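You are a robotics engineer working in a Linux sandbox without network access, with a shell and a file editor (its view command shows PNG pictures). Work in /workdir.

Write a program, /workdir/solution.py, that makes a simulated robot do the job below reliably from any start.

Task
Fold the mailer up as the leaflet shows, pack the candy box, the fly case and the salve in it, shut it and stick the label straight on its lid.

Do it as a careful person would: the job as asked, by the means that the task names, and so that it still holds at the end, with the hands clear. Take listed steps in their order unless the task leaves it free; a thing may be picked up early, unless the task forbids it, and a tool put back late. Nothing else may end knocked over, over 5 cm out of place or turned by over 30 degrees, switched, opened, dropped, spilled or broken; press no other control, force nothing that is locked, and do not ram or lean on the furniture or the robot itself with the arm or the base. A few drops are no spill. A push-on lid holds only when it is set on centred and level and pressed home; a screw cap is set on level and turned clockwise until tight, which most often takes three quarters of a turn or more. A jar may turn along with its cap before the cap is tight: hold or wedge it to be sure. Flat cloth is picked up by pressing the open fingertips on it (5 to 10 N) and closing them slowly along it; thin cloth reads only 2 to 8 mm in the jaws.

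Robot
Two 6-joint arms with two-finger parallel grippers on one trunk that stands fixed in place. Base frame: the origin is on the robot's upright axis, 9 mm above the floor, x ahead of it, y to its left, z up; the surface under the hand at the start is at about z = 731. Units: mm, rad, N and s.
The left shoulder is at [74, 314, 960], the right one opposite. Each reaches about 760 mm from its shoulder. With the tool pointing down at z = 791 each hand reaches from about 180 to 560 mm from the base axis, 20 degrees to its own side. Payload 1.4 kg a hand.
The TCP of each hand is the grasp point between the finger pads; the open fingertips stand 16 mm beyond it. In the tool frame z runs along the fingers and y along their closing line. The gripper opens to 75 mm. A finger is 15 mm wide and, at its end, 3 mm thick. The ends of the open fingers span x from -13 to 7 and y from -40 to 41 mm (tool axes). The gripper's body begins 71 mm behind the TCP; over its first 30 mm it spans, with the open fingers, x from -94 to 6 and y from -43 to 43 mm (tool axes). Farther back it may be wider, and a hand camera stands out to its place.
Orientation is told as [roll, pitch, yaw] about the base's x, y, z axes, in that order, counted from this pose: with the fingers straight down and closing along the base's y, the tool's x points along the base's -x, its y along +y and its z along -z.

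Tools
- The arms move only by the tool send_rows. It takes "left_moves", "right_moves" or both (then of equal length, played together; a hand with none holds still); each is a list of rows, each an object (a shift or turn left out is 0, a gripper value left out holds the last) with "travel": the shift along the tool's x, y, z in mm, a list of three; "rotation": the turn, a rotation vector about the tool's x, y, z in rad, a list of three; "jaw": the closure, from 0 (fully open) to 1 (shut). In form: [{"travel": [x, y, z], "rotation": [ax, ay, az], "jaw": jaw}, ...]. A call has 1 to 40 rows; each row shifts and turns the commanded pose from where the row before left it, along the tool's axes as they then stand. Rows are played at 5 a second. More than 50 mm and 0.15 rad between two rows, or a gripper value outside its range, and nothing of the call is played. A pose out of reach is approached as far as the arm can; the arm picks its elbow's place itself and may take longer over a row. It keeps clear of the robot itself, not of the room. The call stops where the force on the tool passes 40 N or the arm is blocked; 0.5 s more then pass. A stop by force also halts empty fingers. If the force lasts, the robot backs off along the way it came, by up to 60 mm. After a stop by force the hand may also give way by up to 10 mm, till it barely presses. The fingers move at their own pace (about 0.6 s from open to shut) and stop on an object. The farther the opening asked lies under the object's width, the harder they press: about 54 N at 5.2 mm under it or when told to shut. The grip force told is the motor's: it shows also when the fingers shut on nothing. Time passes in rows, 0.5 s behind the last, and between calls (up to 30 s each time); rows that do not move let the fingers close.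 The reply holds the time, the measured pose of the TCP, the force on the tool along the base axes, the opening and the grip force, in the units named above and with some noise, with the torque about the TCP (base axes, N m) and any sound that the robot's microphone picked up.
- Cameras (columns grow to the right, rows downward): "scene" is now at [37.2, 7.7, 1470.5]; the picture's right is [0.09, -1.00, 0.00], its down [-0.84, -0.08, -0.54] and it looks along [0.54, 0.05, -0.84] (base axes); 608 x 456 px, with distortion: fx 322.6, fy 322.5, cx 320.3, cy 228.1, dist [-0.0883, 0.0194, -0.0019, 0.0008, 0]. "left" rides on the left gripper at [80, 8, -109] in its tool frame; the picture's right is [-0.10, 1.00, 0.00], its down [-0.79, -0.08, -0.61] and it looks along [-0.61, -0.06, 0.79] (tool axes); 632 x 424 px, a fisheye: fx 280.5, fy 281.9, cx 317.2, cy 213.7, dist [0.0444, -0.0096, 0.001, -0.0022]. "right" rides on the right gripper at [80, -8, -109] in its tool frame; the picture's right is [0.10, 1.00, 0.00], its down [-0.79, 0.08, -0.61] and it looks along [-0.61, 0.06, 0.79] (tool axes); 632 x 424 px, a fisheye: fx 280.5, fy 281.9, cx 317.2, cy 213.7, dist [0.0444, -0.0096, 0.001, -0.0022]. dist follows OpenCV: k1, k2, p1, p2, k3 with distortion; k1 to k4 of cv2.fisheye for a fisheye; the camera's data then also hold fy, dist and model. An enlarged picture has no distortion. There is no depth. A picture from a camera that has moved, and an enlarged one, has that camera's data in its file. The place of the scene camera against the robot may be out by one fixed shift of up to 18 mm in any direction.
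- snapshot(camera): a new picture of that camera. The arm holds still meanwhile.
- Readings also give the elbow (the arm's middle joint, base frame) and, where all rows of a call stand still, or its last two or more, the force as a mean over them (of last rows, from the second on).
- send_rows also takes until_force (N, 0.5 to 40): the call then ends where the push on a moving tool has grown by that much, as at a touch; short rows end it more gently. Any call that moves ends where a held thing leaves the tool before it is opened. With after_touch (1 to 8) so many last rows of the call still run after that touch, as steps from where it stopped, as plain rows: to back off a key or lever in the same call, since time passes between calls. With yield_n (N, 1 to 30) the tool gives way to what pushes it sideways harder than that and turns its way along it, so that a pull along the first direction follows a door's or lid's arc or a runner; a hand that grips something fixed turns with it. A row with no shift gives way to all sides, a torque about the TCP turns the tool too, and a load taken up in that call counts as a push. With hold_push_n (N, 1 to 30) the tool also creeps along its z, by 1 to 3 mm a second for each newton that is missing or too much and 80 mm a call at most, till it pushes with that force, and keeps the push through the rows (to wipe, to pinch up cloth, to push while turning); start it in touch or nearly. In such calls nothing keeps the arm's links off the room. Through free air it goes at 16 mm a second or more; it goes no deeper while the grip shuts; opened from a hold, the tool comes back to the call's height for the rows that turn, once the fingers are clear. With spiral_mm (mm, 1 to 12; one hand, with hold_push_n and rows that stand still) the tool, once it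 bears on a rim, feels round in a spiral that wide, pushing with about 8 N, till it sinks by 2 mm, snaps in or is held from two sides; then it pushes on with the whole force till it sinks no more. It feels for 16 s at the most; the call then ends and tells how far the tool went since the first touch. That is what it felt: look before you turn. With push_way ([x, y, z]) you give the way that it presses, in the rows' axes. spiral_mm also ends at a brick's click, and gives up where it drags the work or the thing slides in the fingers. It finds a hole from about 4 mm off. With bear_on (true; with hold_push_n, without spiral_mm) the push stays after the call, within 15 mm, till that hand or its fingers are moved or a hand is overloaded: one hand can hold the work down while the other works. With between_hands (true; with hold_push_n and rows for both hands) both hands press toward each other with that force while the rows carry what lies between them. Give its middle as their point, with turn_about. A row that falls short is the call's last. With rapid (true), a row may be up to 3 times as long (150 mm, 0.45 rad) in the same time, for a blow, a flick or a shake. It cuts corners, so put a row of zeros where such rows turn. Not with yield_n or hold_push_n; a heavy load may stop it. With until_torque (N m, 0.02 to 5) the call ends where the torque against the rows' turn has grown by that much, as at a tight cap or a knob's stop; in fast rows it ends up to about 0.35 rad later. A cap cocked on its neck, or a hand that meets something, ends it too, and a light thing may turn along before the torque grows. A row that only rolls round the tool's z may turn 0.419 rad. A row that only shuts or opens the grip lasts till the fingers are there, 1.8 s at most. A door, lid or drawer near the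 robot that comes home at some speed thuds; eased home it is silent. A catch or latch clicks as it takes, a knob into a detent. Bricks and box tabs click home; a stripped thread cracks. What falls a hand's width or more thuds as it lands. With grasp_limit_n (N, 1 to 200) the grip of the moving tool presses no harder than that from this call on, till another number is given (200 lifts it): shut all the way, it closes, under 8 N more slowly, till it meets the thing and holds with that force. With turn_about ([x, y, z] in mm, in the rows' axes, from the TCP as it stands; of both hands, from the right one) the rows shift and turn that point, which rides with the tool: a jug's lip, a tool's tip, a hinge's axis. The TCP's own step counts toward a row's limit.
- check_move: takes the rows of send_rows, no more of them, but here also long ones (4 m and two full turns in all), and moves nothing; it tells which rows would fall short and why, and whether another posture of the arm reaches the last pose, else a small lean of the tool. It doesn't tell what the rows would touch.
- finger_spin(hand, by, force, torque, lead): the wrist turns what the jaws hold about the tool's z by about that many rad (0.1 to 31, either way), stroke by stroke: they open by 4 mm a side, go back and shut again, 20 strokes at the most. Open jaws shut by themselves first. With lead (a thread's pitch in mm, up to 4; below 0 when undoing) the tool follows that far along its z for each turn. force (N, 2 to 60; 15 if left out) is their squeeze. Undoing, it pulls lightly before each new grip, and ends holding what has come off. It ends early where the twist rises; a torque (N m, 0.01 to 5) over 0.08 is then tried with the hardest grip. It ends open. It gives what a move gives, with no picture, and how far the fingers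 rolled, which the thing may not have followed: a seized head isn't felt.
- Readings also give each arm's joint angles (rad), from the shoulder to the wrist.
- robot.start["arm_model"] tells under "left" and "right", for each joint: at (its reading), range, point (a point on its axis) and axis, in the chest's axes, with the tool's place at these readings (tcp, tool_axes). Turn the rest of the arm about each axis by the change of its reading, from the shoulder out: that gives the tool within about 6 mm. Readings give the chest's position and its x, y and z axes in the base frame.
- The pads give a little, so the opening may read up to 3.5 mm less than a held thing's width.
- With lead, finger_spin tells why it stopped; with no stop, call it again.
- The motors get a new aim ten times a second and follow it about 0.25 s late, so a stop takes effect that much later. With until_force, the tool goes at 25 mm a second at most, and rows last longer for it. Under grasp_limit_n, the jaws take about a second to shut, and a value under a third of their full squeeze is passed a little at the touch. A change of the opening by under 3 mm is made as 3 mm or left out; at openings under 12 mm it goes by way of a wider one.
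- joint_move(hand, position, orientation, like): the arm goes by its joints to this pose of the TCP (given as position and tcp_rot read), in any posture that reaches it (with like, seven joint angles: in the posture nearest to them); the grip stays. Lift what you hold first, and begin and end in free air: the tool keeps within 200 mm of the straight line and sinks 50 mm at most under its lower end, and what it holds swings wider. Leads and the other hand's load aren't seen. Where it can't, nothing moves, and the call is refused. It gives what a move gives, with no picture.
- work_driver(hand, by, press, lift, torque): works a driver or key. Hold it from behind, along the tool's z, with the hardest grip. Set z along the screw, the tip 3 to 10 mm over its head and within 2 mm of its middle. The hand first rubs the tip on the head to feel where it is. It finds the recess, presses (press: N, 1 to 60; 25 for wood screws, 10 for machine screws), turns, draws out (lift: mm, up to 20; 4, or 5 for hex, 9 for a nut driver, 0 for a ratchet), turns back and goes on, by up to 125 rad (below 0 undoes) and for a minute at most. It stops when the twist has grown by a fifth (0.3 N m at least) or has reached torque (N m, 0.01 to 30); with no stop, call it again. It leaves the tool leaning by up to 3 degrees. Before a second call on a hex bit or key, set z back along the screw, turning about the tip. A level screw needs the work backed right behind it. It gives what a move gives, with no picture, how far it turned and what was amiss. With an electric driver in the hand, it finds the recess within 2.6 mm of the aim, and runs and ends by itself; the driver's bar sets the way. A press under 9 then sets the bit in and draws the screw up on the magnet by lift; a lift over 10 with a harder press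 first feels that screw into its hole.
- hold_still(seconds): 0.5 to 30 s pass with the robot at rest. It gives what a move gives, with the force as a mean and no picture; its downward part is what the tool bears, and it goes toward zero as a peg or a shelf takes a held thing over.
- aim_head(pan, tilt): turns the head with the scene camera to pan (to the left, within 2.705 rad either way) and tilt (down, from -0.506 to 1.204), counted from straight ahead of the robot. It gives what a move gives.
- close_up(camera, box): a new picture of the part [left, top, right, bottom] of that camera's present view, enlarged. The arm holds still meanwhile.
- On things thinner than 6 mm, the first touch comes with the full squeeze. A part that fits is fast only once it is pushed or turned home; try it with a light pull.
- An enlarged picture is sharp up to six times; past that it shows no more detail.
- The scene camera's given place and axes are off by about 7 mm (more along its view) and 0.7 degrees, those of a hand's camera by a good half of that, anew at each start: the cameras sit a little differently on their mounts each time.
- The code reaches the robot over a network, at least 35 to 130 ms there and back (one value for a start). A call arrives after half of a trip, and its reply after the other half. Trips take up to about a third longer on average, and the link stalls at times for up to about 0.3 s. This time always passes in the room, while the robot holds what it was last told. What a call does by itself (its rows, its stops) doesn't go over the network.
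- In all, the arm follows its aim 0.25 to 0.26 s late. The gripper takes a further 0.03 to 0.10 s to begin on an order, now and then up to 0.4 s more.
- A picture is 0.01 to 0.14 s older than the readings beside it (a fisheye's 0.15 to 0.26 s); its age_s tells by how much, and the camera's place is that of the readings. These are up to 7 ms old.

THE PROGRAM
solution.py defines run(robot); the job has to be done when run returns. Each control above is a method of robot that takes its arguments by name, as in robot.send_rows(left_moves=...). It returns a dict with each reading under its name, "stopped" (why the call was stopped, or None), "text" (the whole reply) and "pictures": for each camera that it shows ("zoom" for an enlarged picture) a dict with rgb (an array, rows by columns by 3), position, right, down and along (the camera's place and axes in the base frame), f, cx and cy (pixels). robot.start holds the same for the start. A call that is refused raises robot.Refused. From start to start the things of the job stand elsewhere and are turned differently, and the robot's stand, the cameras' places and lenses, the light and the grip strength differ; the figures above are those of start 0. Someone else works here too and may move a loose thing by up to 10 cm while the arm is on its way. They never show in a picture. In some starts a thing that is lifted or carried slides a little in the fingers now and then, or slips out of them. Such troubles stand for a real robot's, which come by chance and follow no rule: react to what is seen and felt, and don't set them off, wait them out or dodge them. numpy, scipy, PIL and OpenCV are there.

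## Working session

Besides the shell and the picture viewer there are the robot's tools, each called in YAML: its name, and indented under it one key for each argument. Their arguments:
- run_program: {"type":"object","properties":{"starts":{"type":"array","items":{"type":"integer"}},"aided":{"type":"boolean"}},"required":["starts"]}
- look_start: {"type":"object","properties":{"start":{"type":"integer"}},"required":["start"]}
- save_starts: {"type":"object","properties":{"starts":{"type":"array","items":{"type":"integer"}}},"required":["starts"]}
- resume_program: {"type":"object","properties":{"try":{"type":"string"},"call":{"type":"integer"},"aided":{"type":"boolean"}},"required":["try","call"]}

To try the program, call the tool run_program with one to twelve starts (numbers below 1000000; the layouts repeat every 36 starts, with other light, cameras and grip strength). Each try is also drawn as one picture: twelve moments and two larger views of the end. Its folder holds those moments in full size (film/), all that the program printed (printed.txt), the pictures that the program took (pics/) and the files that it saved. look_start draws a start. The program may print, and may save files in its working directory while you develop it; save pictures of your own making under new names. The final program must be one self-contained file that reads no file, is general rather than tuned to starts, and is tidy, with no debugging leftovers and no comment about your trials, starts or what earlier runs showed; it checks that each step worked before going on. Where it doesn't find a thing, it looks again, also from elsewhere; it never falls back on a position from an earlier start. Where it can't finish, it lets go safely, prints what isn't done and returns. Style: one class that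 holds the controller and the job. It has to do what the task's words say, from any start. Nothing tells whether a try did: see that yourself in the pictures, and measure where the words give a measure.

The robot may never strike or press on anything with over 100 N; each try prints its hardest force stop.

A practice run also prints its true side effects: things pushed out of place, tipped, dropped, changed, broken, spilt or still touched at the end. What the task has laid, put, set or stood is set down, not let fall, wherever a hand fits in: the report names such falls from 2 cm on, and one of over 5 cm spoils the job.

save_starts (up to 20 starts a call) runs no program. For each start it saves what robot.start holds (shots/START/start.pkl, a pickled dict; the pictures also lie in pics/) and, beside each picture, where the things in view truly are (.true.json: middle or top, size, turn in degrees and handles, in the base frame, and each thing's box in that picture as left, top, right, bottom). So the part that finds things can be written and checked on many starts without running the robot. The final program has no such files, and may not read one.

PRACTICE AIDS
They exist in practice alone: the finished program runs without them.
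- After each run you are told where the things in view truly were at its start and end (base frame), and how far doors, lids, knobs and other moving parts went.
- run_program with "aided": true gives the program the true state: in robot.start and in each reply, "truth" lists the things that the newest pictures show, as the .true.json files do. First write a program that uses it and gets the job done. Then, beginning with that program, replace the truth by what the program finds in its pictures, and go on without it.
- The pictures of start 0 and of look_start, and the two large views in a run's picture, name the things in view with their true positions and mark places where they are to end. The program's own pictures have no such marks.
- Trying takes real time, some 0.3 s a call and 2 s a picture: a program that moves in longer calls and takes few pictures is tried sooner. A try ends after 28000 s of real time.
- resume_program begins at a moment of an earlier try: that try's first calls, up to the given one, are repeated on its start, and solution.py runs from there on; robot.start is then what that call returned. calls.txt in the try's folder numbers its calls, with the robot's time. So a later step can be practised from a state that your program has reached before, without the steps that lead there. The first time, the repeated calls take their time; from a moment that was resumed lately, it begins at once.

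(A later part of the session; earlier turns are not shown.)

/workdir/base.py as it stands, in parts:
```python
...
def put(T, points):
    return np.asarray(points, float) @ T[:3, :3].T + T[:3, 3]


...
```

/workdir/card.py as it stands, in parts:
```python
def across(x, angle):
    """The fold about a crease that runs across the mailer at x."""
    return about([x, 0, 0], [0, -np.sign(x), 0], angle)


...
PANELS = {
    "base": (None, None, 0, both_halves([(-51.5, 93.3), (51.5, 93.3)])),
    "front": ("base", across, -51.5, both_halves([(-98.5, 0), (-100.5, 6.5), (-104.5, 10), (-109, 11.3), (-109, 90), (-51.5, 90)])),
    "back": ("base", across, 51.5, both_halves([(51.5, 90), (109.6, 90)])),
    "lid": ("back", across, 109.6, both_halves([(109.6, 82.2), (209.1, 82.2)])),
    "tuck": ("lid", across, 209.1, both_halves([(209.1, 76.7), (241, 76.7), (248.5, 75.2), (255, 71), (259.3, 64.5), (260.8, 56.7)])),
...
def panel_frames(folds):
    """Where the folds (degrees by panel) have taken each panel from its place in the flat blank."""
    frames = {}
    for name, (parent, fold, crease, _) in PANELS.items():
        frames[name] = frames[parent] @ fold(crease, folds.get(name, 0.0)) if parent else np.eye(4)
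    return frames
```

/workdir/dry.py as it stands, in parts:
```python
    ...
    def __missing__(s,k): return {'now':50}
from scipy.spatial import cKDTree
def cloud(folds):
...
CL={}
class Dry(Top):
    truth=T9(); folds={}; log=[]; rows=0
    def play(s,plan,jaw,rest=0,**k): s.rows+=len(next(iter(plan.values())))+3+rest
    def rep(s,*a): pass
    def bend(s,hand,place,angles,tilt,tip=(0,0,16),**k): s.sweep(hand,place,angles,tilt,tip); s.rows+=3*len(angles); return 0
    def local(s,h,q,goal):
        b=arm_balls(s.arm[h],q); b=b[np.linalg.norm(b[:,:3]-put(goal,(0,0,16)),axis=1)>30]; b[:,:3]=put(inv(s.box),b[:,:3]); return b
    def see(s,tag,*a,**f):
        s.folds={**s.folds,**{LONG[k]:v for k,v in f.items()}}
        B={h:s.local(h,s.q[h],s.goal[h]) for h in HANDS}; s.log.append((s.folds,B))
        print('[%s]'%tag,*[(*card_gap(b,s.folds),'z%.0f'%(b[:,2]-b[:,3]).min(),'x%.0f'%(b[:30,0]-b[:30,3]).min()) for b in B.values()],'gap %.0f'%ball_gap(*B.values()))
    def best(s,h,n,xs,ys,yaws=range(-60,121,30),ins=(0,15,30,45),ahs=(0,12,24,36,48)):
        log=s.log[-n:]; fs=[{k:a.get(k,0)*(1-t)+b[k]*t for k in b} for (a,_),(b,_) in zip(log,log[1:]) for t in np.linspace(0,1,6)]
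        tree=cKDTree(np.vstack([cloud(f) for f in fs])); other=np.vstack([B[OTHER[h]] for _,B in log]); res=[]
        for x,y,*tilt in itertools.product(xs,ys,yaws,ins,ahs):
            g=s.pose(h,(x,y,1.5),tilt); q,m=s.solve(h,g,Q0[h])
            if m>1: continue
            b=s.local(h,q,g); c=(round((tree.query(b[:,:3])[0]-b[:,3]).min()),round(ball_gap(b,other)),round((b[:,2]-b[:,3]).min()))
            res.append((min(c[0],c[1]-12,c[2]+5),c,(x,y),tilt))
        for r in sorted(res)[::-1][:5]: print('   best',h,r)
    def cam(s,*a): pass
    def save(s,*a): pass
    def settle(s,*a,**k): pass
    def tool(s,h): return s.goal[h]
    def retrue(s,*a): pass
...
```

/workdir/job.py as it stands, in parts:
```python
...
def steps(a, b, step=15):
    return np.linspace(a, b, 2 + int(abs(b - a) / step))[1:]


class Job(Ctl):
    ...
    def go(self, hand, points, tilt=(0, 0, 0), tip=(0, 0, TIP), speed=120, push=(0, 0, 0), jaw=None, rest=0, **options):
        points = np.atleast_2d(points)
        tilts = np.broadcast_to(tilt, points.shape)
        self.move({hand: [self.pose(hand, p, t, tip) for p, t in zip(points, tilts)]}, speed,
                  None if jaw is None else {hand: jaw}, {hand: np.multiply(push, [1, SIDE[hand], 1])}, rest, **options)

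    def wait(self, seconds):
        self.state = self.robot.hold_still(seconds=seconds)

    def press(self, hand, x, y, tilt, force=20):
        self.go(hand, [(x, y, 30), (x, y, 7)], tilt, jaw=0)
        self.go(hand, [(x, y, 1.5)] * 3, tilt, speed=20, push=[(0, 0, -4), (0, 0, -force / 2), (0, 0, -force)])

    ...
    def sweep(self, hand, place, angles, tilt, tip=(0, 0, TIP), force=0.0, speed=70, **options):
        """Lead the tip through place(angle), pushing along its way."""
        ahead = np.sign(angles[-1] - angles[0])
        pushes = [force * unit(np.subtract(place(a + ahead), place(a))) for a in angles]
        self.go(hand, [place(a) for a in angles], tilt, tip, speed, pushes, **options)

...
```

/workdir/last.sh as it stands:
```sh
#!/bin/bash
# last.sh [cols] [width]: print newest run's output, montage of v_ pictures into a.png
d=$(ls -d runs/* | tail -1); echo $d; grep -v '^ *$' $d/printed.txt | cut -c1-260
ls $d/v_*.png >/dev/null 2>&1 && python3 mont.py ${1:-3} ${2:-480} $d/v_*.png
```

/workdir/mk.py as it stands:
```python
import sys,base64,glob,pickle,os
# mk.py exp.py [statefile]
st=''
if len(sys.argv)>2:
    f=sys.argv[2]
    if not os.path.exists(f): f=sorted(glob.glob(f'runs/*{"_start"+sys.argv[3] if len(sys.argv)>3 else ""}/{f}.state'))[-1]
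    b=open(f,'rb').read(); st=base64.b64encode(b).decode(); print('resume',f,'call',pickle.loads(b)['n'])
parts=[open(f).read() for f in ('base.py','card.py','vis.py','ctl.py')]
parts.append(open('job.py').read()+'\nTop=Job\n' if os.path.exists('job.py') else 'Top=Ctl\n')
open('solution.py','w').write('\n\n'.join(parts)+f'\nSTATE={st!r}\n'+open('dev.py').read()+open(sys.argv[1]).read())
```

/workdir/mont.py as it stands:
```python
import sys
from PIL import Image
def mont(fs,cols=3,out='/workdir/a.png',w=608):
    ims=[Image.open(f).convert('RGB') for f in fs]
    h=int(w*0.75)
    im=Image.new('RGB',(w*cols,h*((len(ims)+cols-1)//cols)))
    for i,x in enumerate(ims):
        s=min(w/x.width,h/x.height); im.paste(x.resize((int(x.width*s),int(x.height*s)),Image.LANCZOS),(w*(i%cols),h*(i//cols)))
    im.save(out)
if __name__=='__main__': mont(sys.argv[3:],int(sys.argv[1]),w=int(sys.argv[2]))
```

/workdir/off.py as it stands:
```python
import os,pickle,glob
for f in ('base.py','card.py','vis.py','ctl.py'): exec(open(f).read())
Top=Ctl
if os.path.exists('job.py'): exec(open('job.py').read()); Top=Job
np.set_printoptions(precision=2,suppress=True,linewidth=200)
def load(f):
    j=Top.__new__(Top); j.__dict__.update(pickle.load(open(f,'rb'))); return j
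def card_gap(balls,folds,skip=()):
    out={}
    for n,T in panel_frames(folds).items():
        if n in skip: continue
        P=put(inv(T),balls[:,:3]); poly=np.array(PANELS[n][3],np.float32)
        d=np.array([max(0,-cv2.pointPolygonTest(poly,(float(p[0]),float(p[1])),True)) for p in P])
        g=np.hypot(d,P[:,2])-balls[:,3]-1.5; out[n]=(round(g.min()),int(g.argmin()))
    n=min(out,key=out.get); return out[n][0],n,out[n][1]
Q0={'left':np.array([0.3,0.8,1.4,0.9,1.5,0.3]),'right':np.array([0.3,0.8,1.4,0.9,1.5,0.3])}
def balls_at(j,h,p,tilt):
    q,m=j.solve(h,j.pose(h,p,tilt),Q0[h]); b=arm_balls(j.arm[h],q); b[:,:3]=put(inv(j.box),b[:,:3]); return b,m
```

resume_program:
  try: "027_start29"
  call: 97
  aided: true

```text
start 29: the program ran to its end; ended at 227 s after 56 calls; force stops 0; side effects: gift mailer left inner is still touched; picture: runs/029_start29/film.png
truly, at the start (base frame, mm): mailer middle [408.0, -18.0, 734.0], turned -73.0 degrees; candy box middle [336.0, 391.0, 741.0], turned 1.0 degrees; mailer inside top [412.0, -16.0, 735.0], turned -73.0 degrees; fly case middle [482.0, 298.0, 741.0], turned -116.0 degrees; salve middle [434.0, 437.0, 741.0], turned -89.0 degrees; label middle [574.0, -238.0, 807.0], turned -118.0 degrees; mailer left inner wall middle [354.0, 161.0, 734.0], turned to -0.0 degrees (shut 90.0, open 0.0); mailer left wall top middle [363.0, 131.0, 734.0], turned to -0.0 degrees (shut 90.0, open 0.0); mailer left outer wall middle [372.0, 100.0, 734.0], turned to -0.0 degrees (shut 90.0, open 0.0); mailer left front ear middle [300.0, 67.0, 734.0], turned to -0.0 degrees (shut 90.0, open 0.0); mailer left back ear middle [451.0, 113.0, 734.0], turned to 0.0 degrees (shut 90.0, open 0.0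); mailer left lid wing middle [531.0, 128.0, 734.0], turned to 0.0 degrees (shut 90.0, open 0.0); mailer right front ear middle [365.0, -148.0, 734.0], turned to -0.0 degrees (shut 90.0, open 0.0); mailer right inner wall middle [462.0, -196.0, 734.0], turned to -0.0 degrees (shut 90.0, open 0.0); mailer right wall top middle [453.0, -166.0, 734.0], turned to -0.0 degrees (shut 90.0, open 0.0); mailer front wall middle [331.0, -41.0, 734.0], turned to 0.0 degrees (shut 90.0, open 0.0)
truly, at the end (base frame, mm): mailer middle [423.0, 3.0, 734.0], turned -87.0 degrees; candy box middle [336.0, 391.0, 741.0], turned 1.0 degrees; mailer inside top [427.0, 3.0, 735.0], turned -87.0 degrees; fly case middle [482.0, 298.0, 741.0], turned -116.0 degrees; salve middle [434.0, 437.0, 741.0], turned -89.0 degrees; label middle [574.0, -238.0, 807.0], turned -118.0 degrees; mailer left inner wall middle [415.0, 168.0, 761.0], turned to 70.9 degrees (shut 90.0, open 0.0); mailer left wall top middle [416.0, 158.0, 734.0], turned to 4.3 degrees (shut 90.0, open 0.0); mailer left outer wall middle [417.0, 125.0, 734.0], turned to -0.0 degrees (shut 90.0, open 0.0); mailer left front ear middle [360.0, 112.0, 761.0], turned to -7.1 degrees (shut 90.0, open 0.0); mailer right lid wing middle [506.0, -96.0, 839.0], turned to 0.0 degrees (shut 90.0, open 0.0); mailer left back ear middle [477.0, 118.0, 760.0], turned to -1.4 degrees (shut 90.0, open 0.0); mailer left lid wing middle [496.0, 110.0, 839.0], turned to 0.1 degrees (shut 90.0, open 0.0); mailer right back ear middle [487.0, -107.0, 760.0], turned to 0.0 degrees (shut 90.0, open 0.0); mailer tuck flap middle [518.0, 7.0, 912.0], turned to 0.1 degrees (shut 90.0, open 0.0); mailer lid middle [501.0, 7.0, 838.0], turned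 to 1.3 degrees (shut 90.0, open 0.0)
truly, parts that move: mailer left inner wall turns from 90 (shut) to 0 (open) degrees: -0 at the start, -0 to 72.4 on the way, 70.9 at the end; mailer left wall top turns from 90 (shut) to 0 (open) degrees: -0 at the start, -0 to 5.3 on the way, 4.3 at the end; mailer left outer wall turns from 90 (shut) to 0 (open) degrees: -0 at the start, -0 to 2.8 on the way, -0 at the end; mailer left front ear turns from 90 (shut) to 0 (open) degrees: -0 at the start, -20.5 to 0.1 on the way, -7.1 at the end; mailer left back ear turns from 90 (shut) to 0 (open) degrees: 0 at the start, -2.3 to 0.1 on the way, -1.4 at the end; mailer left lid wing turns from 90 (shut) to 0 (open) degrees: 0 at the start, 0 to 0.1 on the way, 0.1 at the end; mailer right front ear turns from 90 (shut) to 0 (open) degrees: -0 at the start, -20.5 to 0.9 on the way, -7.1 at the end; mailer right inner wall turns from 90 (shut) to 0 (open) degrees: -0 at the start, -0 to -0 on the way, 0 at the end
```

```bash
cd /workdir && ./last.sh 6 320
```

```text
runs/029_start29
[hold] t=154 [426.0, 1.0, 734.0] -88.0 0 F=25 B=20 Lo=1 Lt=5 Rfe=1 Ro=1
    bend 32 f=3.0 lag 0.7 [-2.2 -2.3  1.9]
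    bend 44 f=3.1 lag 2.9 [-3.4 -1.3 -0.3]
    bend 56 f=3.3 lag 2.0 [-3.1 -1.6  1.1]
    bend 68 f=3.5 lag 5.7 [-6.3 -1.7  0.2]
    bend 80 f=4.1 lag -2.5 [ 2.1 -1.7  2.3]
    bend 80 f=3.8 lag -3.5 [ 3.1 -1.9  3. ]
[F80] t=161 [426.0, 2.0, 734.0] -88.0 0 F=85 B=20 Lo=1 Rfe=1 Ro=1
    bend 94 f=5.0 lag -1.1 [ 1.1 -2.1  0.8]
    bend 108 f=4.9 lag 0.6 [-0.8 -2.1 -0.5]
    bend 122 f=5.0 lag -0.5 [ 0.1 -2.9 -0.7]
    bend 136 f=4.8 lag 0.8 [-2.3 -2.9 -1. ]
    bend 150 f=5.2 lag 7.6 [-5.9 -4.   5.4]
    bend 150 f=9.0 lag 4.9 [-4.3 -3.8  3.2]
[F150] t=171 [426.0, 2.0, 734.0] -88.0 0 F=144 B=20 Lfe=-20 Rfe=-20
[rel] t=174 [426.0, 2.0, 734.0] -88.0 0 F=84 B=20 Lfe=-7 Lt=5 Rfe=-7
SAVED a call 120
[true] t=174 [426.0, 2.0, 734.0] -88.0 0 F=84 B=20 Lfe=-7 Lt=5 Rfe=-7
[under] t=186 [424.0, 4.0, 734.0] -88.0 0 F=83 B=19 Lfe=-7 Lt=5 Rfe=-7
    bend 30 f=1.5 lag 7.0 [ 2.3 10.3 -6.6]
    bend 44 f=2.6 lag 6.8 [-0.6 10.4 -9.1]
    bend 57 f=4.0 lag 3.9 [ -4.   10.6 -11.1]
    bend 71 f=4.0 lag 1.5 [ -5.7  12.2 -15.1]
    bend 84 f=4.0 lag -5.2 [ -9.5  12.3 -18.4]
    bend 84 f=3.1 lag -7.1 [-11.4  12.1 -18.5]
[B1] t=196 [424.0, 4.0, 734.0] -87.0 0 F=83 B=79 lid=8 Lfe=-7 Lt=5
[rel] t=199 [424.0, 4.0, 734.0] -87.0 0 F=83 B=39 lid=1 Lfe=-7 Lt=5 Rfe=-7
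[true] t=202 [424.0, 4.0, 734.0] -87.0 0 F=83 B=39 lid=1 Lfe=-7 Lt=5 Li=69
    bend 55 f=1.5 lag 2.2 [5.2 3.8 2.5]
    bend 69 f=2.0 lag 0.6 [2.8 1.7 4. ]
    bend 84 f=2.2 lag -0.5 [-1.2  1.9 -3.1]
    bend 98 f=2.1 lag -7.8 [-7.6 -1.3 -7.1]
    bend 113 f=0.9 lag -0.2 [ 0.8  2.9 -3.3]
    bend 127 f=0.9 lag -3.9 [-2.8  1.6 -2.9]
    bend 142 f=0.4 lag 3.3 [ 5.  -0.2 -0.3]
    bend 142 f=0.9 lag -0.5 [ 2.   0.2 -2.7]
[B2] t=223 [422.0, 3.0, 734.0] -88.0 0 lid=7 Lfe=-7 Lbe=-1 Lt=4 Li=71 Rfe=-7
[rel] t=226 [423.0, 3.0, 734.0] -87.0 0 lid=1 Lfe=-7 Lbe=-1 Lt=4 Li=71
SAVED b call 153
```

View /workdir/a.png

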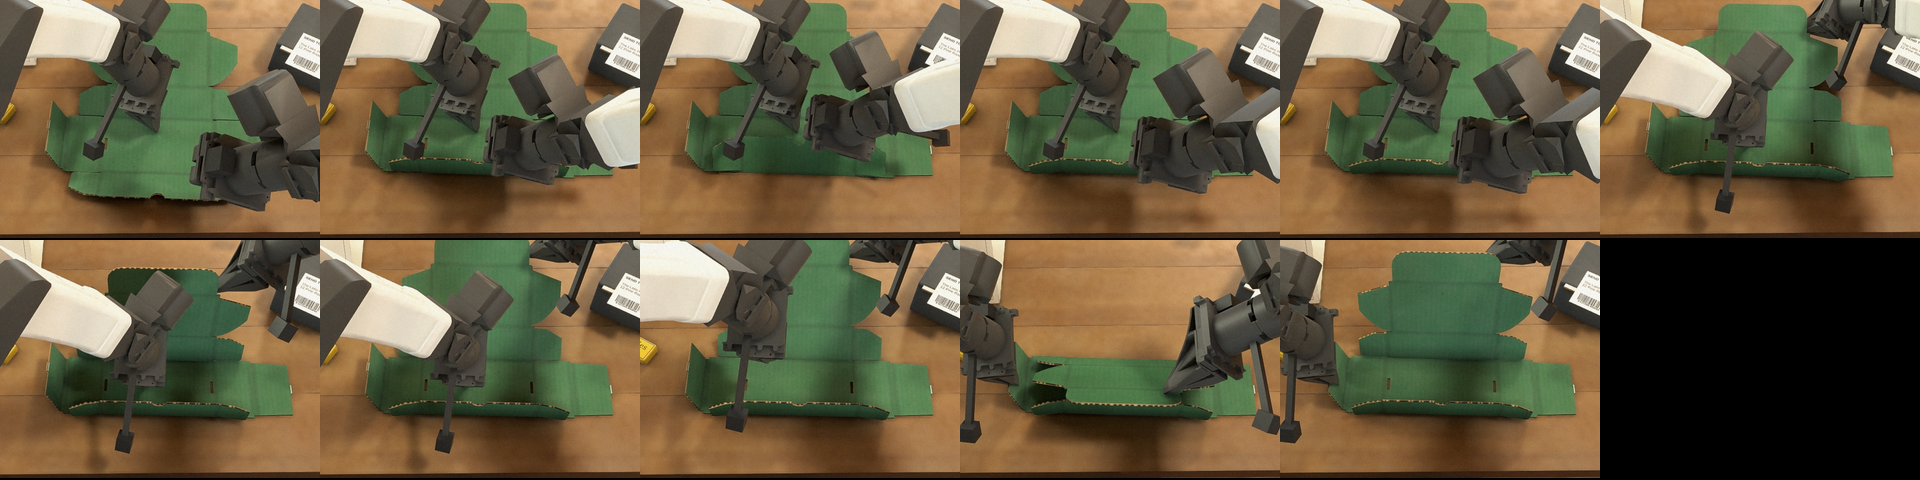

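```bash
cd /workdir
cat >> off.py <<'E'
from scipy.spatial import cKDTree
import itertools
CL={}
def cloud(folds,skip=('base',)):
    o=[]
    for n,T in panel_frames(folds).items():
        if n in skip: continue
        poly=np.array(PANELS[n][3],np.float32)
        if n not in CL:
            g=[(x,y,0) for x in np.arange(-110,262,6.) for y in np.arange(-216,216,6.) if cv2.pointPolygonTest(poly,(x,y),False)>0]
            for a,b in zip(poly,np.roll(poly,1,0)): g+=[(*p,0) for p in np.linspace(a,b,2+int(np.linalg.norm(a-b)/4))]
            CL[n]=np.array(g)
        o.append(put(T,CL[n]))
    return np.vstack(o)
def tilts(j,h,pts,folds,skip,yaws=range(-30,121,15),ins=(0,10,20,30,40,50),ahs=(0,10,20,30,40),n=6,near=45):
    tree=cKDTree(cloud(folds,skip)); res=[]
    for tilt in itertools.product(yaws,ins,ahs):
        c=[]
        for p in pts:
            b,m=balls_at(j,h,p,tilt); b=b[np.linalg.norm(b[:,:3]-p,axis=1)>near]
            c.append(-99 if m>1 else round(min((tree.query(b[:,:3])[0]-b[:,3]).min(),(b[:,2]-b[:,3]).min())))
        res.append((min(c),tilt,c))
    print(*sorted(res)[::-1][:n],sep='\n'); print()
E
python3 - <<'E'
import re
s=open('/workdir/dry.py').read()
s=s[:s.index('from scipy.spatial import cKDTree')]+s[s.index('class Dry'):]
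open('/workdir/dry.py','w').write(s)
E
cat > t.py <<'E'
exec(open('off.py').read())
j=load('runs/029_start29/b.state')
f={'front':86,'back':86,'left inner':75}
tilts(j,'left',[(76,122,22),(45,120,22),(20,95,22),(30,62,22)],f,('base','left back ear'))
tilts(j,'left',[(20,95,22),(30,62,22)],f,('base','left back ear'))
tilts(j,'left',[(-70,122,22),(-45,120,22),(-20,95,22),(-28,62,22)],{**f,'left back ear':88},('base','left front ear'))
E
python3 t.py
```

```text
(6, (120, 30, 30), [6, 8, 14, 8])
(5, (0, 30, 40), [5, 8, 7, 11])
(5, (-30, 20, 40), [5, 5, 16, 10])
(4, (120, 40, 20), [4, 8, 13, 19])
(4, (60, 50, 30), [6, 6, 6, 4])
(4, (30, 40, 40), [5, 11, 4, 10])

(24, (120, 20, 20), [27, 24])
(24, (120, 10, 20), [24, 24])
(22, (120, 30, 20), [25, 22])
(20, (105, 30, 20), [29, 20])
(20, (105, 20, 20), [30, 20])
(20, (105, 10, 20), [29, 20])

(18, (90, 40, 0), [27, 18, 30, 19])
(15, (105, 40, 0), [28, 18, 22, 15])
(15, (60, 30, 10), [21, 26, 15, 15])
(14, (105, 30, 0), [26, 15, 21, 14])
(14, (75, 40, 0), [26, 18, 15, 14])
(14, (75, 30, 10), [21, 19, 30, 14])
```

```bash
cd /workdir && cat > e.py <<'E'
def exp(j):
    L,R='left','right'
    def tl(a): return (0,45,np.interp(a,[20,60,140],[32,28,0]))
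    def lid(a): return put(across(51.5,a),(228,55,-np.interp(a,[20,120],[20,6])))
    j.go(R,lid(68),tl(68))
    an=steps(68,154)
    j.bend(R,lid,an,[tl(a) for a in an],force=1,most=3); j.wait(5); j.see('B2',120,F=85,B=144,lid=8,Li=75)
    an=steps(154,78)
    j.sweep(R,lid,an,[tl(a) for a in an],speed=120); j.see('rel',120,B=86,lid=0)
    j.go(R,[lid(78)+(0,60,0),(0,110,180)],tl(78))
    j.go(L,(-15,165,33),(0,15,20),jaw=50); j.go(L,(-30,180,100),(0,15,20))
    j.save('a'); j.retrue()
    H=(0,15,30)
    j.go(R,(-10,40,110),H)
    j.press(R,5,25,H)
    def arc(e,r=33): return np.array([53-r*np.sin(np.radians(e))+5*np.cos(np.radians(e)),90+r*np.cos(np.radians(e))+11*np.sin(np.radians(e)),22])
    def tb(e): return (120,np.interp(e,[0,90],[35,25]),np.interp(e,[0,90],[27,22]))
    j.go(L,[(20,170,100),(72,160,75),(76,122,22)],tb(0),jaw=0); j.see('behind',130)
    j.go(L,[(55,122,22),(35,120,22)],tb(0),speed=40,push=(-2,0,0)); j.see('b45',130,Lbe=45)
    an=steps(50,150,22)
    j.bend(L,arc,an,[tb(e) for e in an],force=2,most=4); j.wait(4); j.see('b150',130,Lbe=150)
    j.go(L,[(8,75,24),(0,110,30),(0,125,75)],tb(90)); j.see('rel',130,Lbe=88)
    tf=(90,35,3); arcf=lambda e: arc(e)*(-1,1,1)
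    j.go(L,[(-72,150,75),(-72,122,22)],tf); j.see('behind',130)
    j.go(L,[(-55,122,22),(-35,120,22)],tf,speed=40,push=(2,0,0)); j.see('f45',130,Lfe=45)
    j.bend(L,arcf,an,tf,force=2,most=4); j.wait(4); j.see('f150',130,Lfe=150)
    j.go(L,[(-8,75,24),(0,110,30),(0,135,85)],tf); j.see('rel',130,Lfe=88)
    j.best(R,8,(-15,0,15),(20,35))
    j.save('b')
E
python3 dry.py e.py runs/029_start29/b.state;  python3 mk.py e.py runs/029_start29/b.state
```

```text
[B2] (3, 'left inner', 15, 'z57', 'x-162') (6, 'tuck', 11, 'z94', 'x-211') gap 213
[rel] (3, 'left inner', 15, 'z57', 'x-162') (16, 'tuck', 11, 'z186', 'x-50') gap 231
[behind] (-8, 'left back ear', 15, 'z40', 'x-59') (0, 'front', 21, 'z16', 'x-164') gap 98
[b45] (3, 'left back ear', 11, 'z40', 'x-101') (0, 'front', 21, 'z16', 'x-164') gap 94
[b150] (13, 'left back ear', 15, 'z41', 'x-89') (0, 'front', 21, 'z16', 'x-164') gap 31
[rel] (50, 'left front ear', 15, 'z94', 'x-122') (0, 'front', 21, 'z16', 'x-164') gap 83
[behind] (8, 'left front ear', 15, 'z45', 'x-123') (0, 'front', 21, 'z16', 'x-164') gap 112
[f45] (-1, 'left front ear', 15, 'z45', 'x-85') (0, 'front', 21, 'z16', 'x-164') gap 108
[f150] (0, 'left front ear', 15, 'z45', 'x-83') (0, 'front', 21, 'z16', 'x-164') gap 55
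[rel] (46, 'tuck', 36, 'z108', 'x-51') (0, 'front', 21, 'z16', 'x-164') gap 114
   best right (10, (10, 33, 23), (15, 35), [0, 15, 36])
   best right (8, (10, 20, 23), (15, 20), [0, 15, 36])
   best right (8, (8, 35, 13), (15, 35), [90, 45, 12])
   best right (8, (8, 32, 26), (0, 35), [0, 15, 24])
   best right (8, (8, 31, 26), (-15, 35), [0, 15, 24])
time 46.8
resume runs/029_start29/b.state call 153
```

```bash
cd /workdir && sed -i "s/H=(0,15,30)/H=(0,14,33)/; s/j.press(R,5,25,H)/j.press(R,15,33,H)/; s/(76,122,22)/(78,122,22)/" e.py;  python3 mk.py e.py runs/029_start29/b.state
```

```text
resume runs/029_start29/b.state call 153
```

resume_program:
  try: "029_start29"
  call: 153
  aided: true

```text
start 29: the program ran to its end; ended at 294 s after 47 calls; force stops 0; side effects: gift mailer is still touched; picture: runs/030_start29/film.png
truly, at the start (base frame, mm): mailer middle [408.0, -18.0, 734.0], turned -73.0 degrees; candy box middle [336.0, 391.0, 741.0], turned 1.0 degrees; mailer inside top [412.0, -16.0, 735.0], turned -73.0 degrees; fly case middle [482.0, 298.0, 741.0], turned -116.0 degrees; salve middle [434.0, 437.0, 741.0], turned -89.0 degrees; label middle [574.0, -238.0, 807.0], turned -118.0 degrees; mailer left inner wall middle [354.0, 161.0, 734.0], turned to -0.0 degrees (shut 90.0, open 0.0); mailer left wall top middle [363.0, 131.0, 734.0], turned to -0.0 degrees (shut 90.0, open 0.0); mailer left outer wall middle [372.0, 100.0, 734.0], turned to -0.0 degrees (shut 90.0, open 0.0); mailer left front ear middle [300.0, 67.0, 734.0], turned to -0.0 degrees (shut 90.0, open 0.0); mailer left back ear middle [451.0, 113.0, 734.0], turned to 0.0 degrees (shut 90.0, open 0.0); mailer left lid wing middle [531.0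, 128.0, 734.0], turned to 0.0 degrees (shut 90.0, open 0.0); mailer right front ear middle [365.0, -148.0, 734.0], turned to -0.0 degrees (shut 90.0, open 0.0); mailer right inner wall middle [462.0, -196.0, 734.0], turned to -0.0 degrees (shut 90.0, open 0.0); mailer right wall top middle [453.0, -166.0, 734.0], turned to -0.0 degrees (shut 90.0, open 0.0); mailer front wall middle [331.0, -41.0, 734.0], turned to 0.0 degrees (shut 90.0, open 0.0)
truly, at the end (base frame, mm): mailer middle [433.0, 4.0, 734.0], turned -93.0 degrees; candy box middle [336.0, 391.0, 741.0], turned 1.0 degrees; mailer inside top [437.0, 4.0, 735.0], turned -93.0 degrees; fly case middle [482.0, 298.0, 741.0], turned -116.0 degrees; salve middle [434.0, 437.0, 741.0], turned -89.0 degrees; label middle [574.0, -238.0, 807.0], turned -118.0 degrees; mailer back wall middle [493.0, 1.0, 762.0], turned to 74.1 degrees (shut 90.0, open 0.0); mailer front wall middle [379.0, 7.0, 762.0], turned to 84.2 degrees (shut 90.0, open 0.0); mailer left inner wall middle [442.0, 170.0, 761.0], turned to 69.0 degrees (shut 90.0, open 0.0); mailer left front ear middle [388.0, 119.0, 761.0], turned to 8.6 degrees (shut 90.0, open 0.0); mailer right outer wall middle [427.0, -118.0, 734.0], turned to 0.6 degrees (shut 90.0, open 0.0); mailer right back ear middle [487.0, -111.0, 760.0], turned to -1.1 degrees (shut 90.0, open 0.0); mailer right front ear middle [370.0, -105.0, 761.0], turned to -7.1 degrees (shut 90.0, open 0.0); mailer left wall top middle [441.0, 159.0, 734.0], turned to 4.3 degrees (shut 90.0, open 0.0); mailer left back ear middle [475.0, 95.0, 766.0], turned to 82.6 degrees (shut 90.0, open 0.0); mailer left outer wall middle [439.0, 127.0, 734.0], turned to -0.0 degrees (shut 90.0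, open 0.0)
truly, parts that move: mailer left inner wall turns from 90 (shut) to 0 (open) degrees: -0 at the start, -0 to 72.4 on the way, 69 at the end; mailer left wall top turns from 90 (shut) to 0 (open) degrees: -0 at the start, -0 to 5.3 on the way, 4.3 at the end; mailer left outer wall turns from 90 (shut) to 0 (open) degrees: -0 at the start, -2.7 to 2.8 on the way, -0 at the end; mailer left front ear turns from 90 (shut) to 0 (open) degrees: -0 at the start, -20.5 to 21.8 on the way, 8.6 at the end; mailer left back ear turns from 90 (shut) to 0 (open) degrees: 0 at the start, -8.3 to 142 on the way, 82.6 at the end; mailer left lid wing turns from 90 (shut) to 0 (open) degrees: 0 at the start, 0 to 0.1 on the way, 0.1 at the end; mailer right front ear turns from 90 (shut) to 0 (open) degrees: -0 at the start, -20.5 to 0.9 on the way, -7.1 at the end; mailer right inner wall turns from 90 (shut) to 0 (open) degrees: -0 at the start, -0 to -0 on the way, 0 at the end
```

```bash
cd /workdir && ./last.sh 6 320
```

```text
runs/030_start29
    bend 82 f=1.0 lag -0.1 [-0.4  0.1 -1.7]
    bend 97 f=1.0 lag -3.7 [-3.4  1.1 -4.5]
    bend 111 f=0.5 lag 3.0 [ 3.5  1.9 -1. ]
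    bend 125 f=0.9 lag 0.5 [ 2.3  0.1 -2.4]
    bend 140 f=0.9 lag -1.3 [ 0.8  0.7 -2.5]
    bend 154 f=0.7 lag 5.9 [ 5.6 -1.8  3.7]
    bend 154 f=1.8 lag 1.9 [ 3.2 -0.8  0.5]
[B2] t=244 [423.0, 3.0, 734.0] -87.0 0 lid=21 tuck=2 Lfe=-7 Lbe=-7 Lt=4 Li=71 Rfe=-7
[rel] t=247 [423.0, 3.0, 734.0] -87.0 0 lid=9 tuck=2 Lfe=-7 Lbe=-1 Lt=4 Li=71 Rbe=-1
SAVED a call 168
[true] t=252 [424.0, 3.0, 734.0] -87.0 0 lid=9 tuck=2 Lfe=-7 Lbe=-1 Lt=4 Li=69 Rfe=-7
[behind] t=263 [424.0, 3.0, 734.0] -87.0 0 F=83 B=70 Lbe=-8 Lt=4 Li=69 Rfe=-7 Rbe=-1
[b45] t=265 [424.0, 3.0, 734.0] -87.0 0 F=83 B=84 Lbe=34 Lt=4 Li=69 Rfe=-7 Rbe=-1
    bend 70 f=2.0 lag 0.4 [13.  -7.  17.3]
    bend 90 f=2.1 lag -8.5 [ 4.6 -9.2  5.7]
    bend 110 f=0.9 lag -1.9 [ 3.4 -1.3  3.1]
    bend 130 f=0.6 lag 3.0 [-2.3  2.1 -2.4]
    bend 150 f=1.0 lag 1.6 [-0.5  1.8 -0.8]
    bend 150 f=1.1 lag 1.0 [ 0.   1.5 -0.3]
[b150] t=275 [424.0, 3.0, 734.0] -87.0 0 F=83 B=74 Lfe=-7 Lbe=142 Lt=4 Li=69 Rbe=-1
[rel] t=277 [424.0, 3.0, 734.0] -87.0 0 F=83 B=74 Lfe=-7 Lbe=83 Lt=4 Li=69 Rbe=-1
[behind] t=279 [424.0, 3.0, 734.0] -87.0 0 F=83 B=74 lid=6 Lfe=-7 Lt=4 Li=69 Rfe=-7 Rbe=-1
[f45] t=282 [424.0, 3.0, 734.0] -87.0 0 F=97 B=74 Lfe=22 Lbe=83 Lt=4 Li=69 Rfe=-7 Rbe=-1
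    bend 70 f=2.0 lag 21.1 [-23.3  11.   -1.7]
    bend 90 f=4.0 lag 23.7 [-21.1  20.9  -0.3]
    bend 110 f=4.0 lag 4.1 [-36.7  11.4  -5.4]
    bend 130 f=4.0 lag 4.2 [-32.9  22.7  -5.2]
    bend 150 f=4.0 lag 5.7 [-24.6  33.1  -4. ]
    bend 150 f=4.0 lag 5.5 [-24.8  33.1  -4.3]
[f150] t=292 [424.0, 1.0, 734.0] -87.0 0 F=97 B=74 Lfe=11 Lbe=83 Lt=4 Li=69 Rfe=-7 Rbe=-1 Ro=1
[rel] t=294 [433.0, 4.0, 734.0] -93.0 0 F=84 B=74 Lfe=9 Lbe=83 Lt=4 Li=69 Rfe=-7 Rbe=-1
SAVED b call 200
```

View /workdir/a.png

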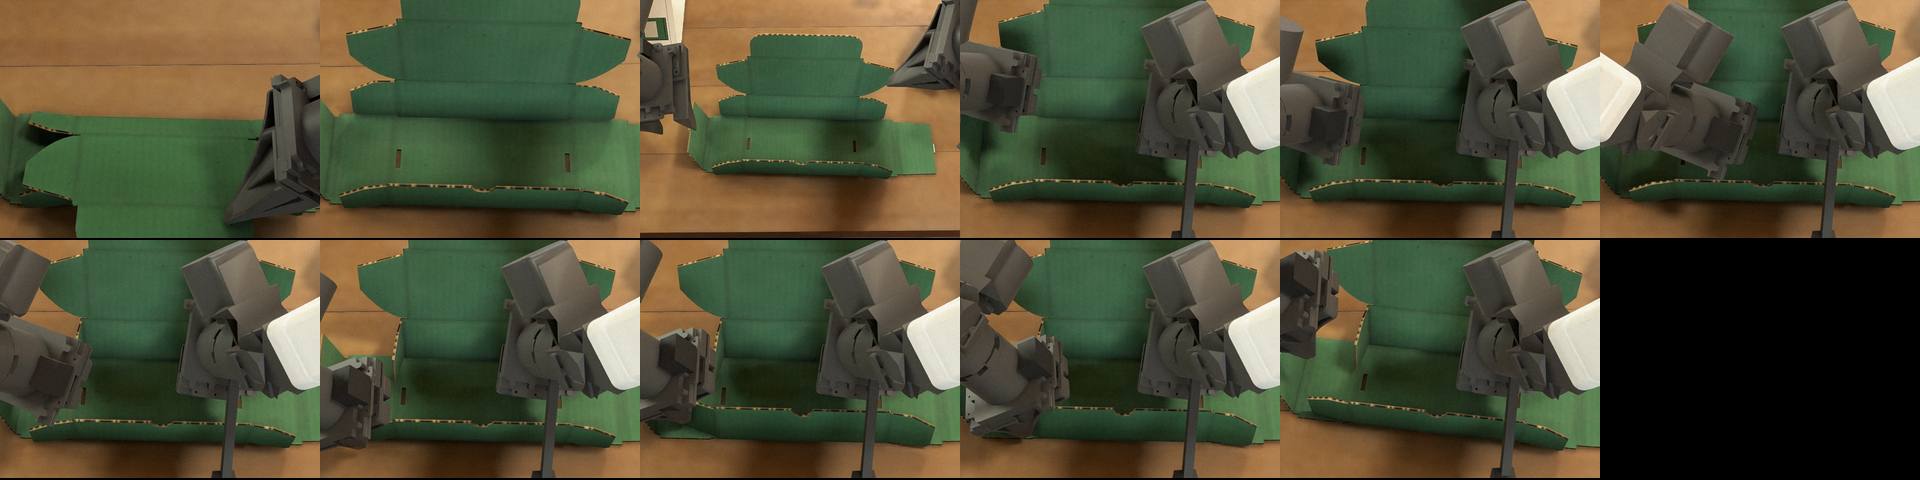

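```bash
cd /workdir
cat > e.py <<'E'
def exp(j):
    L,R='left','right'
    def tl(a): return (0,45,np.interp(a,[20,60,140],[32,28,0]))
    def lid(a,x=228,y=55): return put(across(51.5,a),(x,y,-np.interp(a,[20,120],[20,6])))
    j.go(R,lid(68),tl(68))
    an=steps(68,138)
    j.bend(R,lid,an,[tl(a) for a in an],force=1,most=2); j.see('B2',120,F=85,B=132,lid=6,Li=75)
    xs=np.array([190,160,130,112,100]); t2=(0,30,5)
    j.go(R,[lid(134,x,50) for x in xs],t2,speed=50,push=[(0,0,-320/(x-51.5)) for x in xs]); j.rep(R); j.see('slid',120,B=132,lid=0)
    j.bend(R,lambda a: lid(a,100,50),[142,152],t2,force=7,most=14,way=lambda a:(-0.3,0,-1)); j.wait(6); j.see('B3',120,B=145)
    j.go(R,[lid(134,x,50) for x in (100,130,170,228)],t2,speed=80); j.see('back',120,B=130)
    an=steps(134,78)
    j.sweep(R,lid,an,[tl(a) for a in an],speed=120); j.see('rel',120,B=86,lid=0)
    j.go(R,[lid(78)+(0,60,0),(0,110,180)],tl(78))
    j.go(L,(-15,165,33),(0,15,20),jaw=50); j.go(L,(-30,180,100),(0,15,20))
    j.retrue()
    H=(0,14,33)
    j.go(R,(-20,40,110),H)
    j.press(R,15,33,H)
    j.save('a')
    def arc(e,r=37):
        c,s=np.cos(np.radians(e)),np.sin(np.radians(e))
        return np.array([53-r*s+5*c,90+r*c+10*max(s,0),np.interp(e,[20,70],[11,20])])
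    def way(e): return (arc(e+1)-arc(e))*(1,1,0)
    def tb(e): return (120,np.interp(e,[0,90],[35,25]),np.interp(e,[0,90],[27,22]))
    j.go(L,[(20,170,100),(72,160,75),(82,128,11)],tb(0),jaw=0); j.see('behind',130)
    an=[0,20,40,60]
    j.bend(L,arc,an,[tb(e) for e in an],force=1,most=5); j.see('b60',130,Lbe=60)
    an=steps(60,152,24)
    j.bend(L,arc,an,[tb(e) for e in an],force=1.5,most=4); j.wait(4); j.see('b150',130,Lbe=150)
    j.go(L,[(6,75,24),(-2,110,30),(0,125,75)],tb(90)); j.see('rel',130,Lbe=88)
    tf=(90,32,20); arcf=lambda e: arc(e)*(-1,1,1)
    def tf(e): return (90,32,np.interp(e,[50,110],[20,3]))
    j.go(L,[(-90,150,75),(-75,128,11)],tf(0)); j.see('behind',130)
    an=[0,20,40,60]
    j.bend(L,arcf,an,[tf(e) for e in an],force=1,most=5); j.see('f60',130,Lfe=60)
    an=steps(60,152,24)
    j.bend(L,arcf,an,[tf(e) for e in an],force=1.5,most=4); j.wait(4); j.see('f150',130,Lfe=150)
    j.go(L,[(-6,75,24),(0,75,80),(0,135,95)],tf(150)); j.see('rel',130,Lfe=88)
    j.save('b')
E
python3 dry.py e.py runs/029_start29/b.state;  python3 mk.py e.py runs/029_start29/b.state
```

```text
[B2] (3, 'left inner', 15, 'z57', 'x-162') (11, 'tuck', 11, 'z134', 'x-183') gap 210
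[slid] (3, 'left inner', 15, 'z57', 'x-162') (14, 'lid', 11, 'z54', 'x-96') gap 205
[B3] (3, 'left inner', 15, 'z57', 'x-162') (16, 'lid', 11, 'z45', 'x-106') gap 203
[back] (3, 'left inner', 15, 'z57', 'x-162') (4, 'tuck', 11, 'z148', 'x-184') gap 201
[rel] (3, 'left inner', 15, 'z57', 'x-162') (16, 'tuck', 11, 'z186', 'x-50') gap 231
[behind] (-6, 'left back ear', 15, 'z29', 'x-53') (4, 'front', 21, 'z15', 'x-158') gap 109
[b60] (4, 'left back ear', 15, 'z38', 'x-103') (4, 'front', 21, 'z15', 'x-158') gap 87
[b150] (12, 'left back ear', 15, 'z39', 'x-90') (4, 'front', 21, 'z15', 'x-158') gap 32
[rel] (50, 'left front ear', 15, 'z94', 'x-122') (4, 'front', 21, 'z15', 'x-158') gap 88
[behind] (18, 'left front ear', 15, 'z33', 'x-170') (4, 'front', 21, 'z15', 'x-158') gap 122
[f60] (-4, 'left front ear', 15, 'z40', 'x-110') (4, 'front', 21, 'z15', 'x-158') gap 102
[f150] (0, 'left front ear', 15, 'z43', 'x-82') (4, 'front', 21, 'z15', 'x-158') gap 51
[rel] (45, 'tuck', 36, 'z118', 'x-51') (4, 'front', 21, 'z15', 'x-158') gap 114
time 57.2
resume runs/029_start29/b.state call 153
```

resume_program:
  try: "029_start29"
  call: 153
  aided: true

```text
start 29: the program ran to its end; ended at 306 s after 60 calls; force stops 0; side effects: gift mailer is still touched; picture: runs/031_start29/film.png
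truly, at the start (base frame, mm): mailer middle [408.0, -18.0, 734.0], turned -73.0 degrees; candy box middle [336.0, 391.0, 741.0], turned 1.0 degrees; mailer inside top [412.0, -16.0, 735.0], turned -73.0 degrees; fly case middle [482.0, 298.0, 741.0], turned -116.0 degrees; salve middle [434.0, 437.0, 741.0], turned -89.0 degrees; label middle [574.0, -238.0, 807.0], turned -118.0 degrees; mailer left inner wall middle [354.0, 161.0, 734.0], turned to -0.0 degrees (shut 90.0, open 0.0); mailer left wall top middle [363.0, 131.0, 734.0], turned to -0.0 degrees (shut 90.0, open 0.0); mailer left outer wall middle [372.0, 100.0, 734.0], turned to -0.0 degrees (shut 90.0, open 0.0); mailer left front ear middle [300.0, 67.0, 734.0], turned to -0.0 degrees (shut 90.0, open 0.0); mailer left back ear middle [451.0, 113.0, 734.0], turned to 0.0 degrees (shut 90.0, open 0.0); mailer left lid wing middle [531.0, 128.0, 734.0], turned to 0.0 degrees (shut 90.0, open 0.0); mailer right front ear middle [365.0, -148.0, 734.0], turned to -0.0 degrees (shut 90.0, open 0.0); mailer right inner wall middle [462.0, -196.0, 734.0], turned to -0.0 degrees (shut 90.0, open 0.0); mailer right wall top middle [453.0, -166.0, 734.0], turned to -0.0 degrees (shut 90.0, open 0.0); mailer front wall middle [331.0, -41.0, 734.0], turned to 0.0 degrees (shut 90.0, open 0.0)
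truly, at the end (base frame, mm): mailer middle [422.0, 2.0, 734.0], turned -87.0 degrees; candy box middle [336.0, 391.0, 741.0], turned 1.0 degrees; mailer inside top [426.0, 3.0, 735.0], turned -87.0 degrees; fly case middle [482.0, 298.0, 741.0], turned -116.0 degrees; salve middle [434.0, 437.0, 741.0], turned -89.0 degrees; label middle [574.0, -238.0, 807.0], turned -118.0 degrees; mailer back wall middle [480.0, 6.0, 762.0], turned to 76.7 degrees (shut 90.0, open 0.0); mailer front wall middle [365.0, -1.0, 762.0], turned to 77.4 degrees (shut 90.0, open 0.0); mailer left inner wall middle [413.0, 168.0, 761.0], turned to 69.2 degrees (shut 90.0, open 0.0); mailer left lid wing middle [494.0, 110.0, 839.0], turned to 0.1 degrees (shut 90.0, open 0.0); mailer right outer wall middle [429.0, -120.0, 734.0], turned to 0.1 degrees (shut 90.0, open 0.0); mailer right back ear middle [490.0, -106.0, 760.0], turned to -9.8 degrees (shut 90.0, open 0.0); mailer left front ear middle [382.0, 90.0, 765.0], turned to 89.6 degrees (shut 90.0, open 0.0); mailer left back ear middle [453.0, 95.0, 766.0], turned to 86.9 degrees (shut 90.0, open 0.0); mailer right front ear middle [369.0, -113.0, 760.0], turned to -7.1 degrees (shut 90.0, open 0.0); mailer left wall top middle [414.0, 157.0, 734.0], turned to 3.7 degrees (shut 90.0, open 0.0)
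truly, parts that move: mailer left inner wall turns from 90 (shut) to 0 (open) degrees: -0 at the start, -0 to 71.1 on the way, 69.2 at the end; mailer left wall top turns from 90 (shut) to 0 (open) degrees: -0 at the start, -0 to 4.3 on the way, 3.7 at the end; mailer left outer wall turns from 90 (shut) to 0 (open) degrees: -0 at the start, -0 to 0.1 on the way, 0 at the end; mailer left front ear turns from 90 (shut) to 0 (open) degrees: -0 at the start, -7.1 to 153.5 on the way, 89.6 at the end; mailer left back ear turns from 90 (shut) to 0 (open) degrees: 0 at the start, -14.5 to 149.1 on the way, 86.9 at the end; mailer left lid wing turns from 90 (shut) to 0 (open) degrees: 0 at the start, 0 to 0.1 on the way, 0.1 at the end; mailer right front ear turns from 90 (shut) to 0 (open) degrees: -0 at the start, -7.1 to -0 on the way, -7.1 at the end; mailer right inner wall turns from 90 (shut) to 0 (open) degrees: -0 at the start, -0 to -0 on the way, -0 at the end
```

```bash
cd /workdir && ./last.sh 7 280
```

```text
runs/031_start29
    bend 82 f=1.0 lag 0.4 [-0.   0.  -2.4]
    bend 96 f=1.1 lag -3.6 [-3.3  0.2 -4.8]
    bend 110 f=0.6 lag -4.7 [-3.6  0.3 -4.2]
    bend 124 f=0.0 lag 4.1 [4.8 0.2 0. ]
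    bend 138 f=0.5 lag 2.6 [ 4.5  1.6 -0.7]
    bend 138 f=0.9 lag 0.7 [ 3.3  1.  -2.1]
[B2] t=236 [423.0, 3.0, 734.0] -87.0 0 lid=6 Lfe=-7 Lbe=-1 Lt=4 Li=71 Rfe=-7
    right tip [ 11.6 -54.6  41.6] goal [ 22.1 -50.   39.1] F [-5.2 -3.  10.4] w 0.0 dq [ -3. -51. -21.  45. -55.  18.]
[slid] t=240 [423.0, 3.0, 734.0] -87.0 0 B=138 lid=2 Lfe=-7 Lt=4 Li=71 Rbe=-4
    bend 142 f=7.0 lag 4.3 [-5.1  5.7  6. ]
    bend 152 f=7.7 lag 10.3 [-0.2  5.6 10.8]
    bend 152 f=9.3 lag 10.1 [ 0.5  5.3 10.4]
[B3] t=250 [423.0, 3.0, 734.0] -87.0 0 B=147 lid=2 Lfe=-7 Lt=4 Li=71 Rbe=-25
[back] t=253 [422.0, 2.0, 734.0] -88.0 0 F=83 lid=3 Lfe=-7 Lbe=-10 Lt=4 Li=71
[rel] t=256 [423.0, 3.0, 734.0] -87.0 0 lid=2 Lfe=-7 Lbe=-10 Lt=4 Li=71 Rbe=-10
[true] t=260 [423.0, 3.0, 734.0] -87.0 0 lid=1 Lfe=-7 Lbe=-10 Lt=4 Li=69 Rfe=-7
SAVED a call 179
[behind] t=271 [423.0, 3.0, 734.0] -87.0 0 F=83 B=67 Lbe=-14 Lt=4 Li=69 Rfe=-7 Rbe=-10
    bend 0 f=1.0 lag 23.7 [26.7  8.3 22.5]
    bend 20 f=3.9 lag 18.4 [25.3  8.5 24.5]
    bend 40 f=5.0 lag 11.9 [18.5  5.7 22.6]
    bend 60 f=5.0 lag -16.2 [  4.2 -18.8  17.3]
    bend 60 f=2.1 lag -14.9 [  3.8 -17.3  15.9]
[b60] t=275 [422.0, 2.0, 734.0] -87.0 0 F=83 B=86 Lfe=-7 Lbe=90 Lt=4 Li=69 Rbe=-10
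    bend 83 f=1.5 lag -5.9 [ 5.7 -7.6 12.5]
    bend 106 f=0.6 lag -1.9 [ 3.7 -1.4  3.1]
    bend 129 f=0.4 lag 6.4 [-3.8  5.1 -3.1]
    bend 152 f=1.1 lag 1.1 [0.6 2.3 0.7]
    bend 152 f=1.2 lag -1.2 [2.2 0.8 1.9]
[b150] t=285 [422.0, 2.0, 734.0] -87.0 0 F=83 B=77 Lfe=-7 Lbe=149 Lt=4 Rfe=-7 Rbe=-10
[rel] t=287 [422.0, 2.0, 734.0] -87.0 0 F=83 B=77 Lfe=-7 Lbe=87 Lt=4 Li=69 Rbe=-10
[behind] t=290 [422.0, 2.0, 734.0] -87.0 0 F=83 B=77 lid=-2 Lfe=-7 Lt=4 Li=69 Rfe=-7 Rbe=-10
    bend 0 f=1.0 lag -0.2 [ 0.2 -0.   0.8]
    bend 20 f=1.0 lag 4.6 [-4.8 -1.  -0.3]
    bend 40 f=1.4 lag 6.9 [-7.2  0.4 -2.3]
    bend 60 f=1.9 lag 1.0 [-4.7 -2.7 -0.4]
    bend 60 f=2.0 lag -1.4 [-2.6 -3.9  0.3]
[f60] t=294 [422.0, 2.0, 734.0] -87.0 0 F=90 B=77 Lfe=63 Lbe=87 Lt=4 Li=69 Rfe=-7 Rbe=-10
    bend 83 f=1.5 lag 0.5 [-7.3 -1.4 -1.8]
    bend 106 f=1.6 lag 0.2 [-12.2   2.1  -3.2]
    bend 129 f=1.6 lag -1.1 [-6.5  2.4 -0.3]
    bend 152 f=1.4 lag -3.2 [-4.7  0.6 -0.4]
    bend 152 f=0.9 lag -3.1 [-4.8  1.  -0.9]
[f150] t=304 [422.0, 2.0, 734.0] -87.0 0 F=79 B=77 Lfe=153 Lbe=87 Lt=4 Li=69 Rfe=-7 Rbe=-10
[rel] t=306 [422.0, 2.0, 734.0] -87.0 0 F=77 B=77 Lfe=90 Lbe=87 Lt=4 Li=69 Rfe=-7 Rbe=-10
SAVED b call 213
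```

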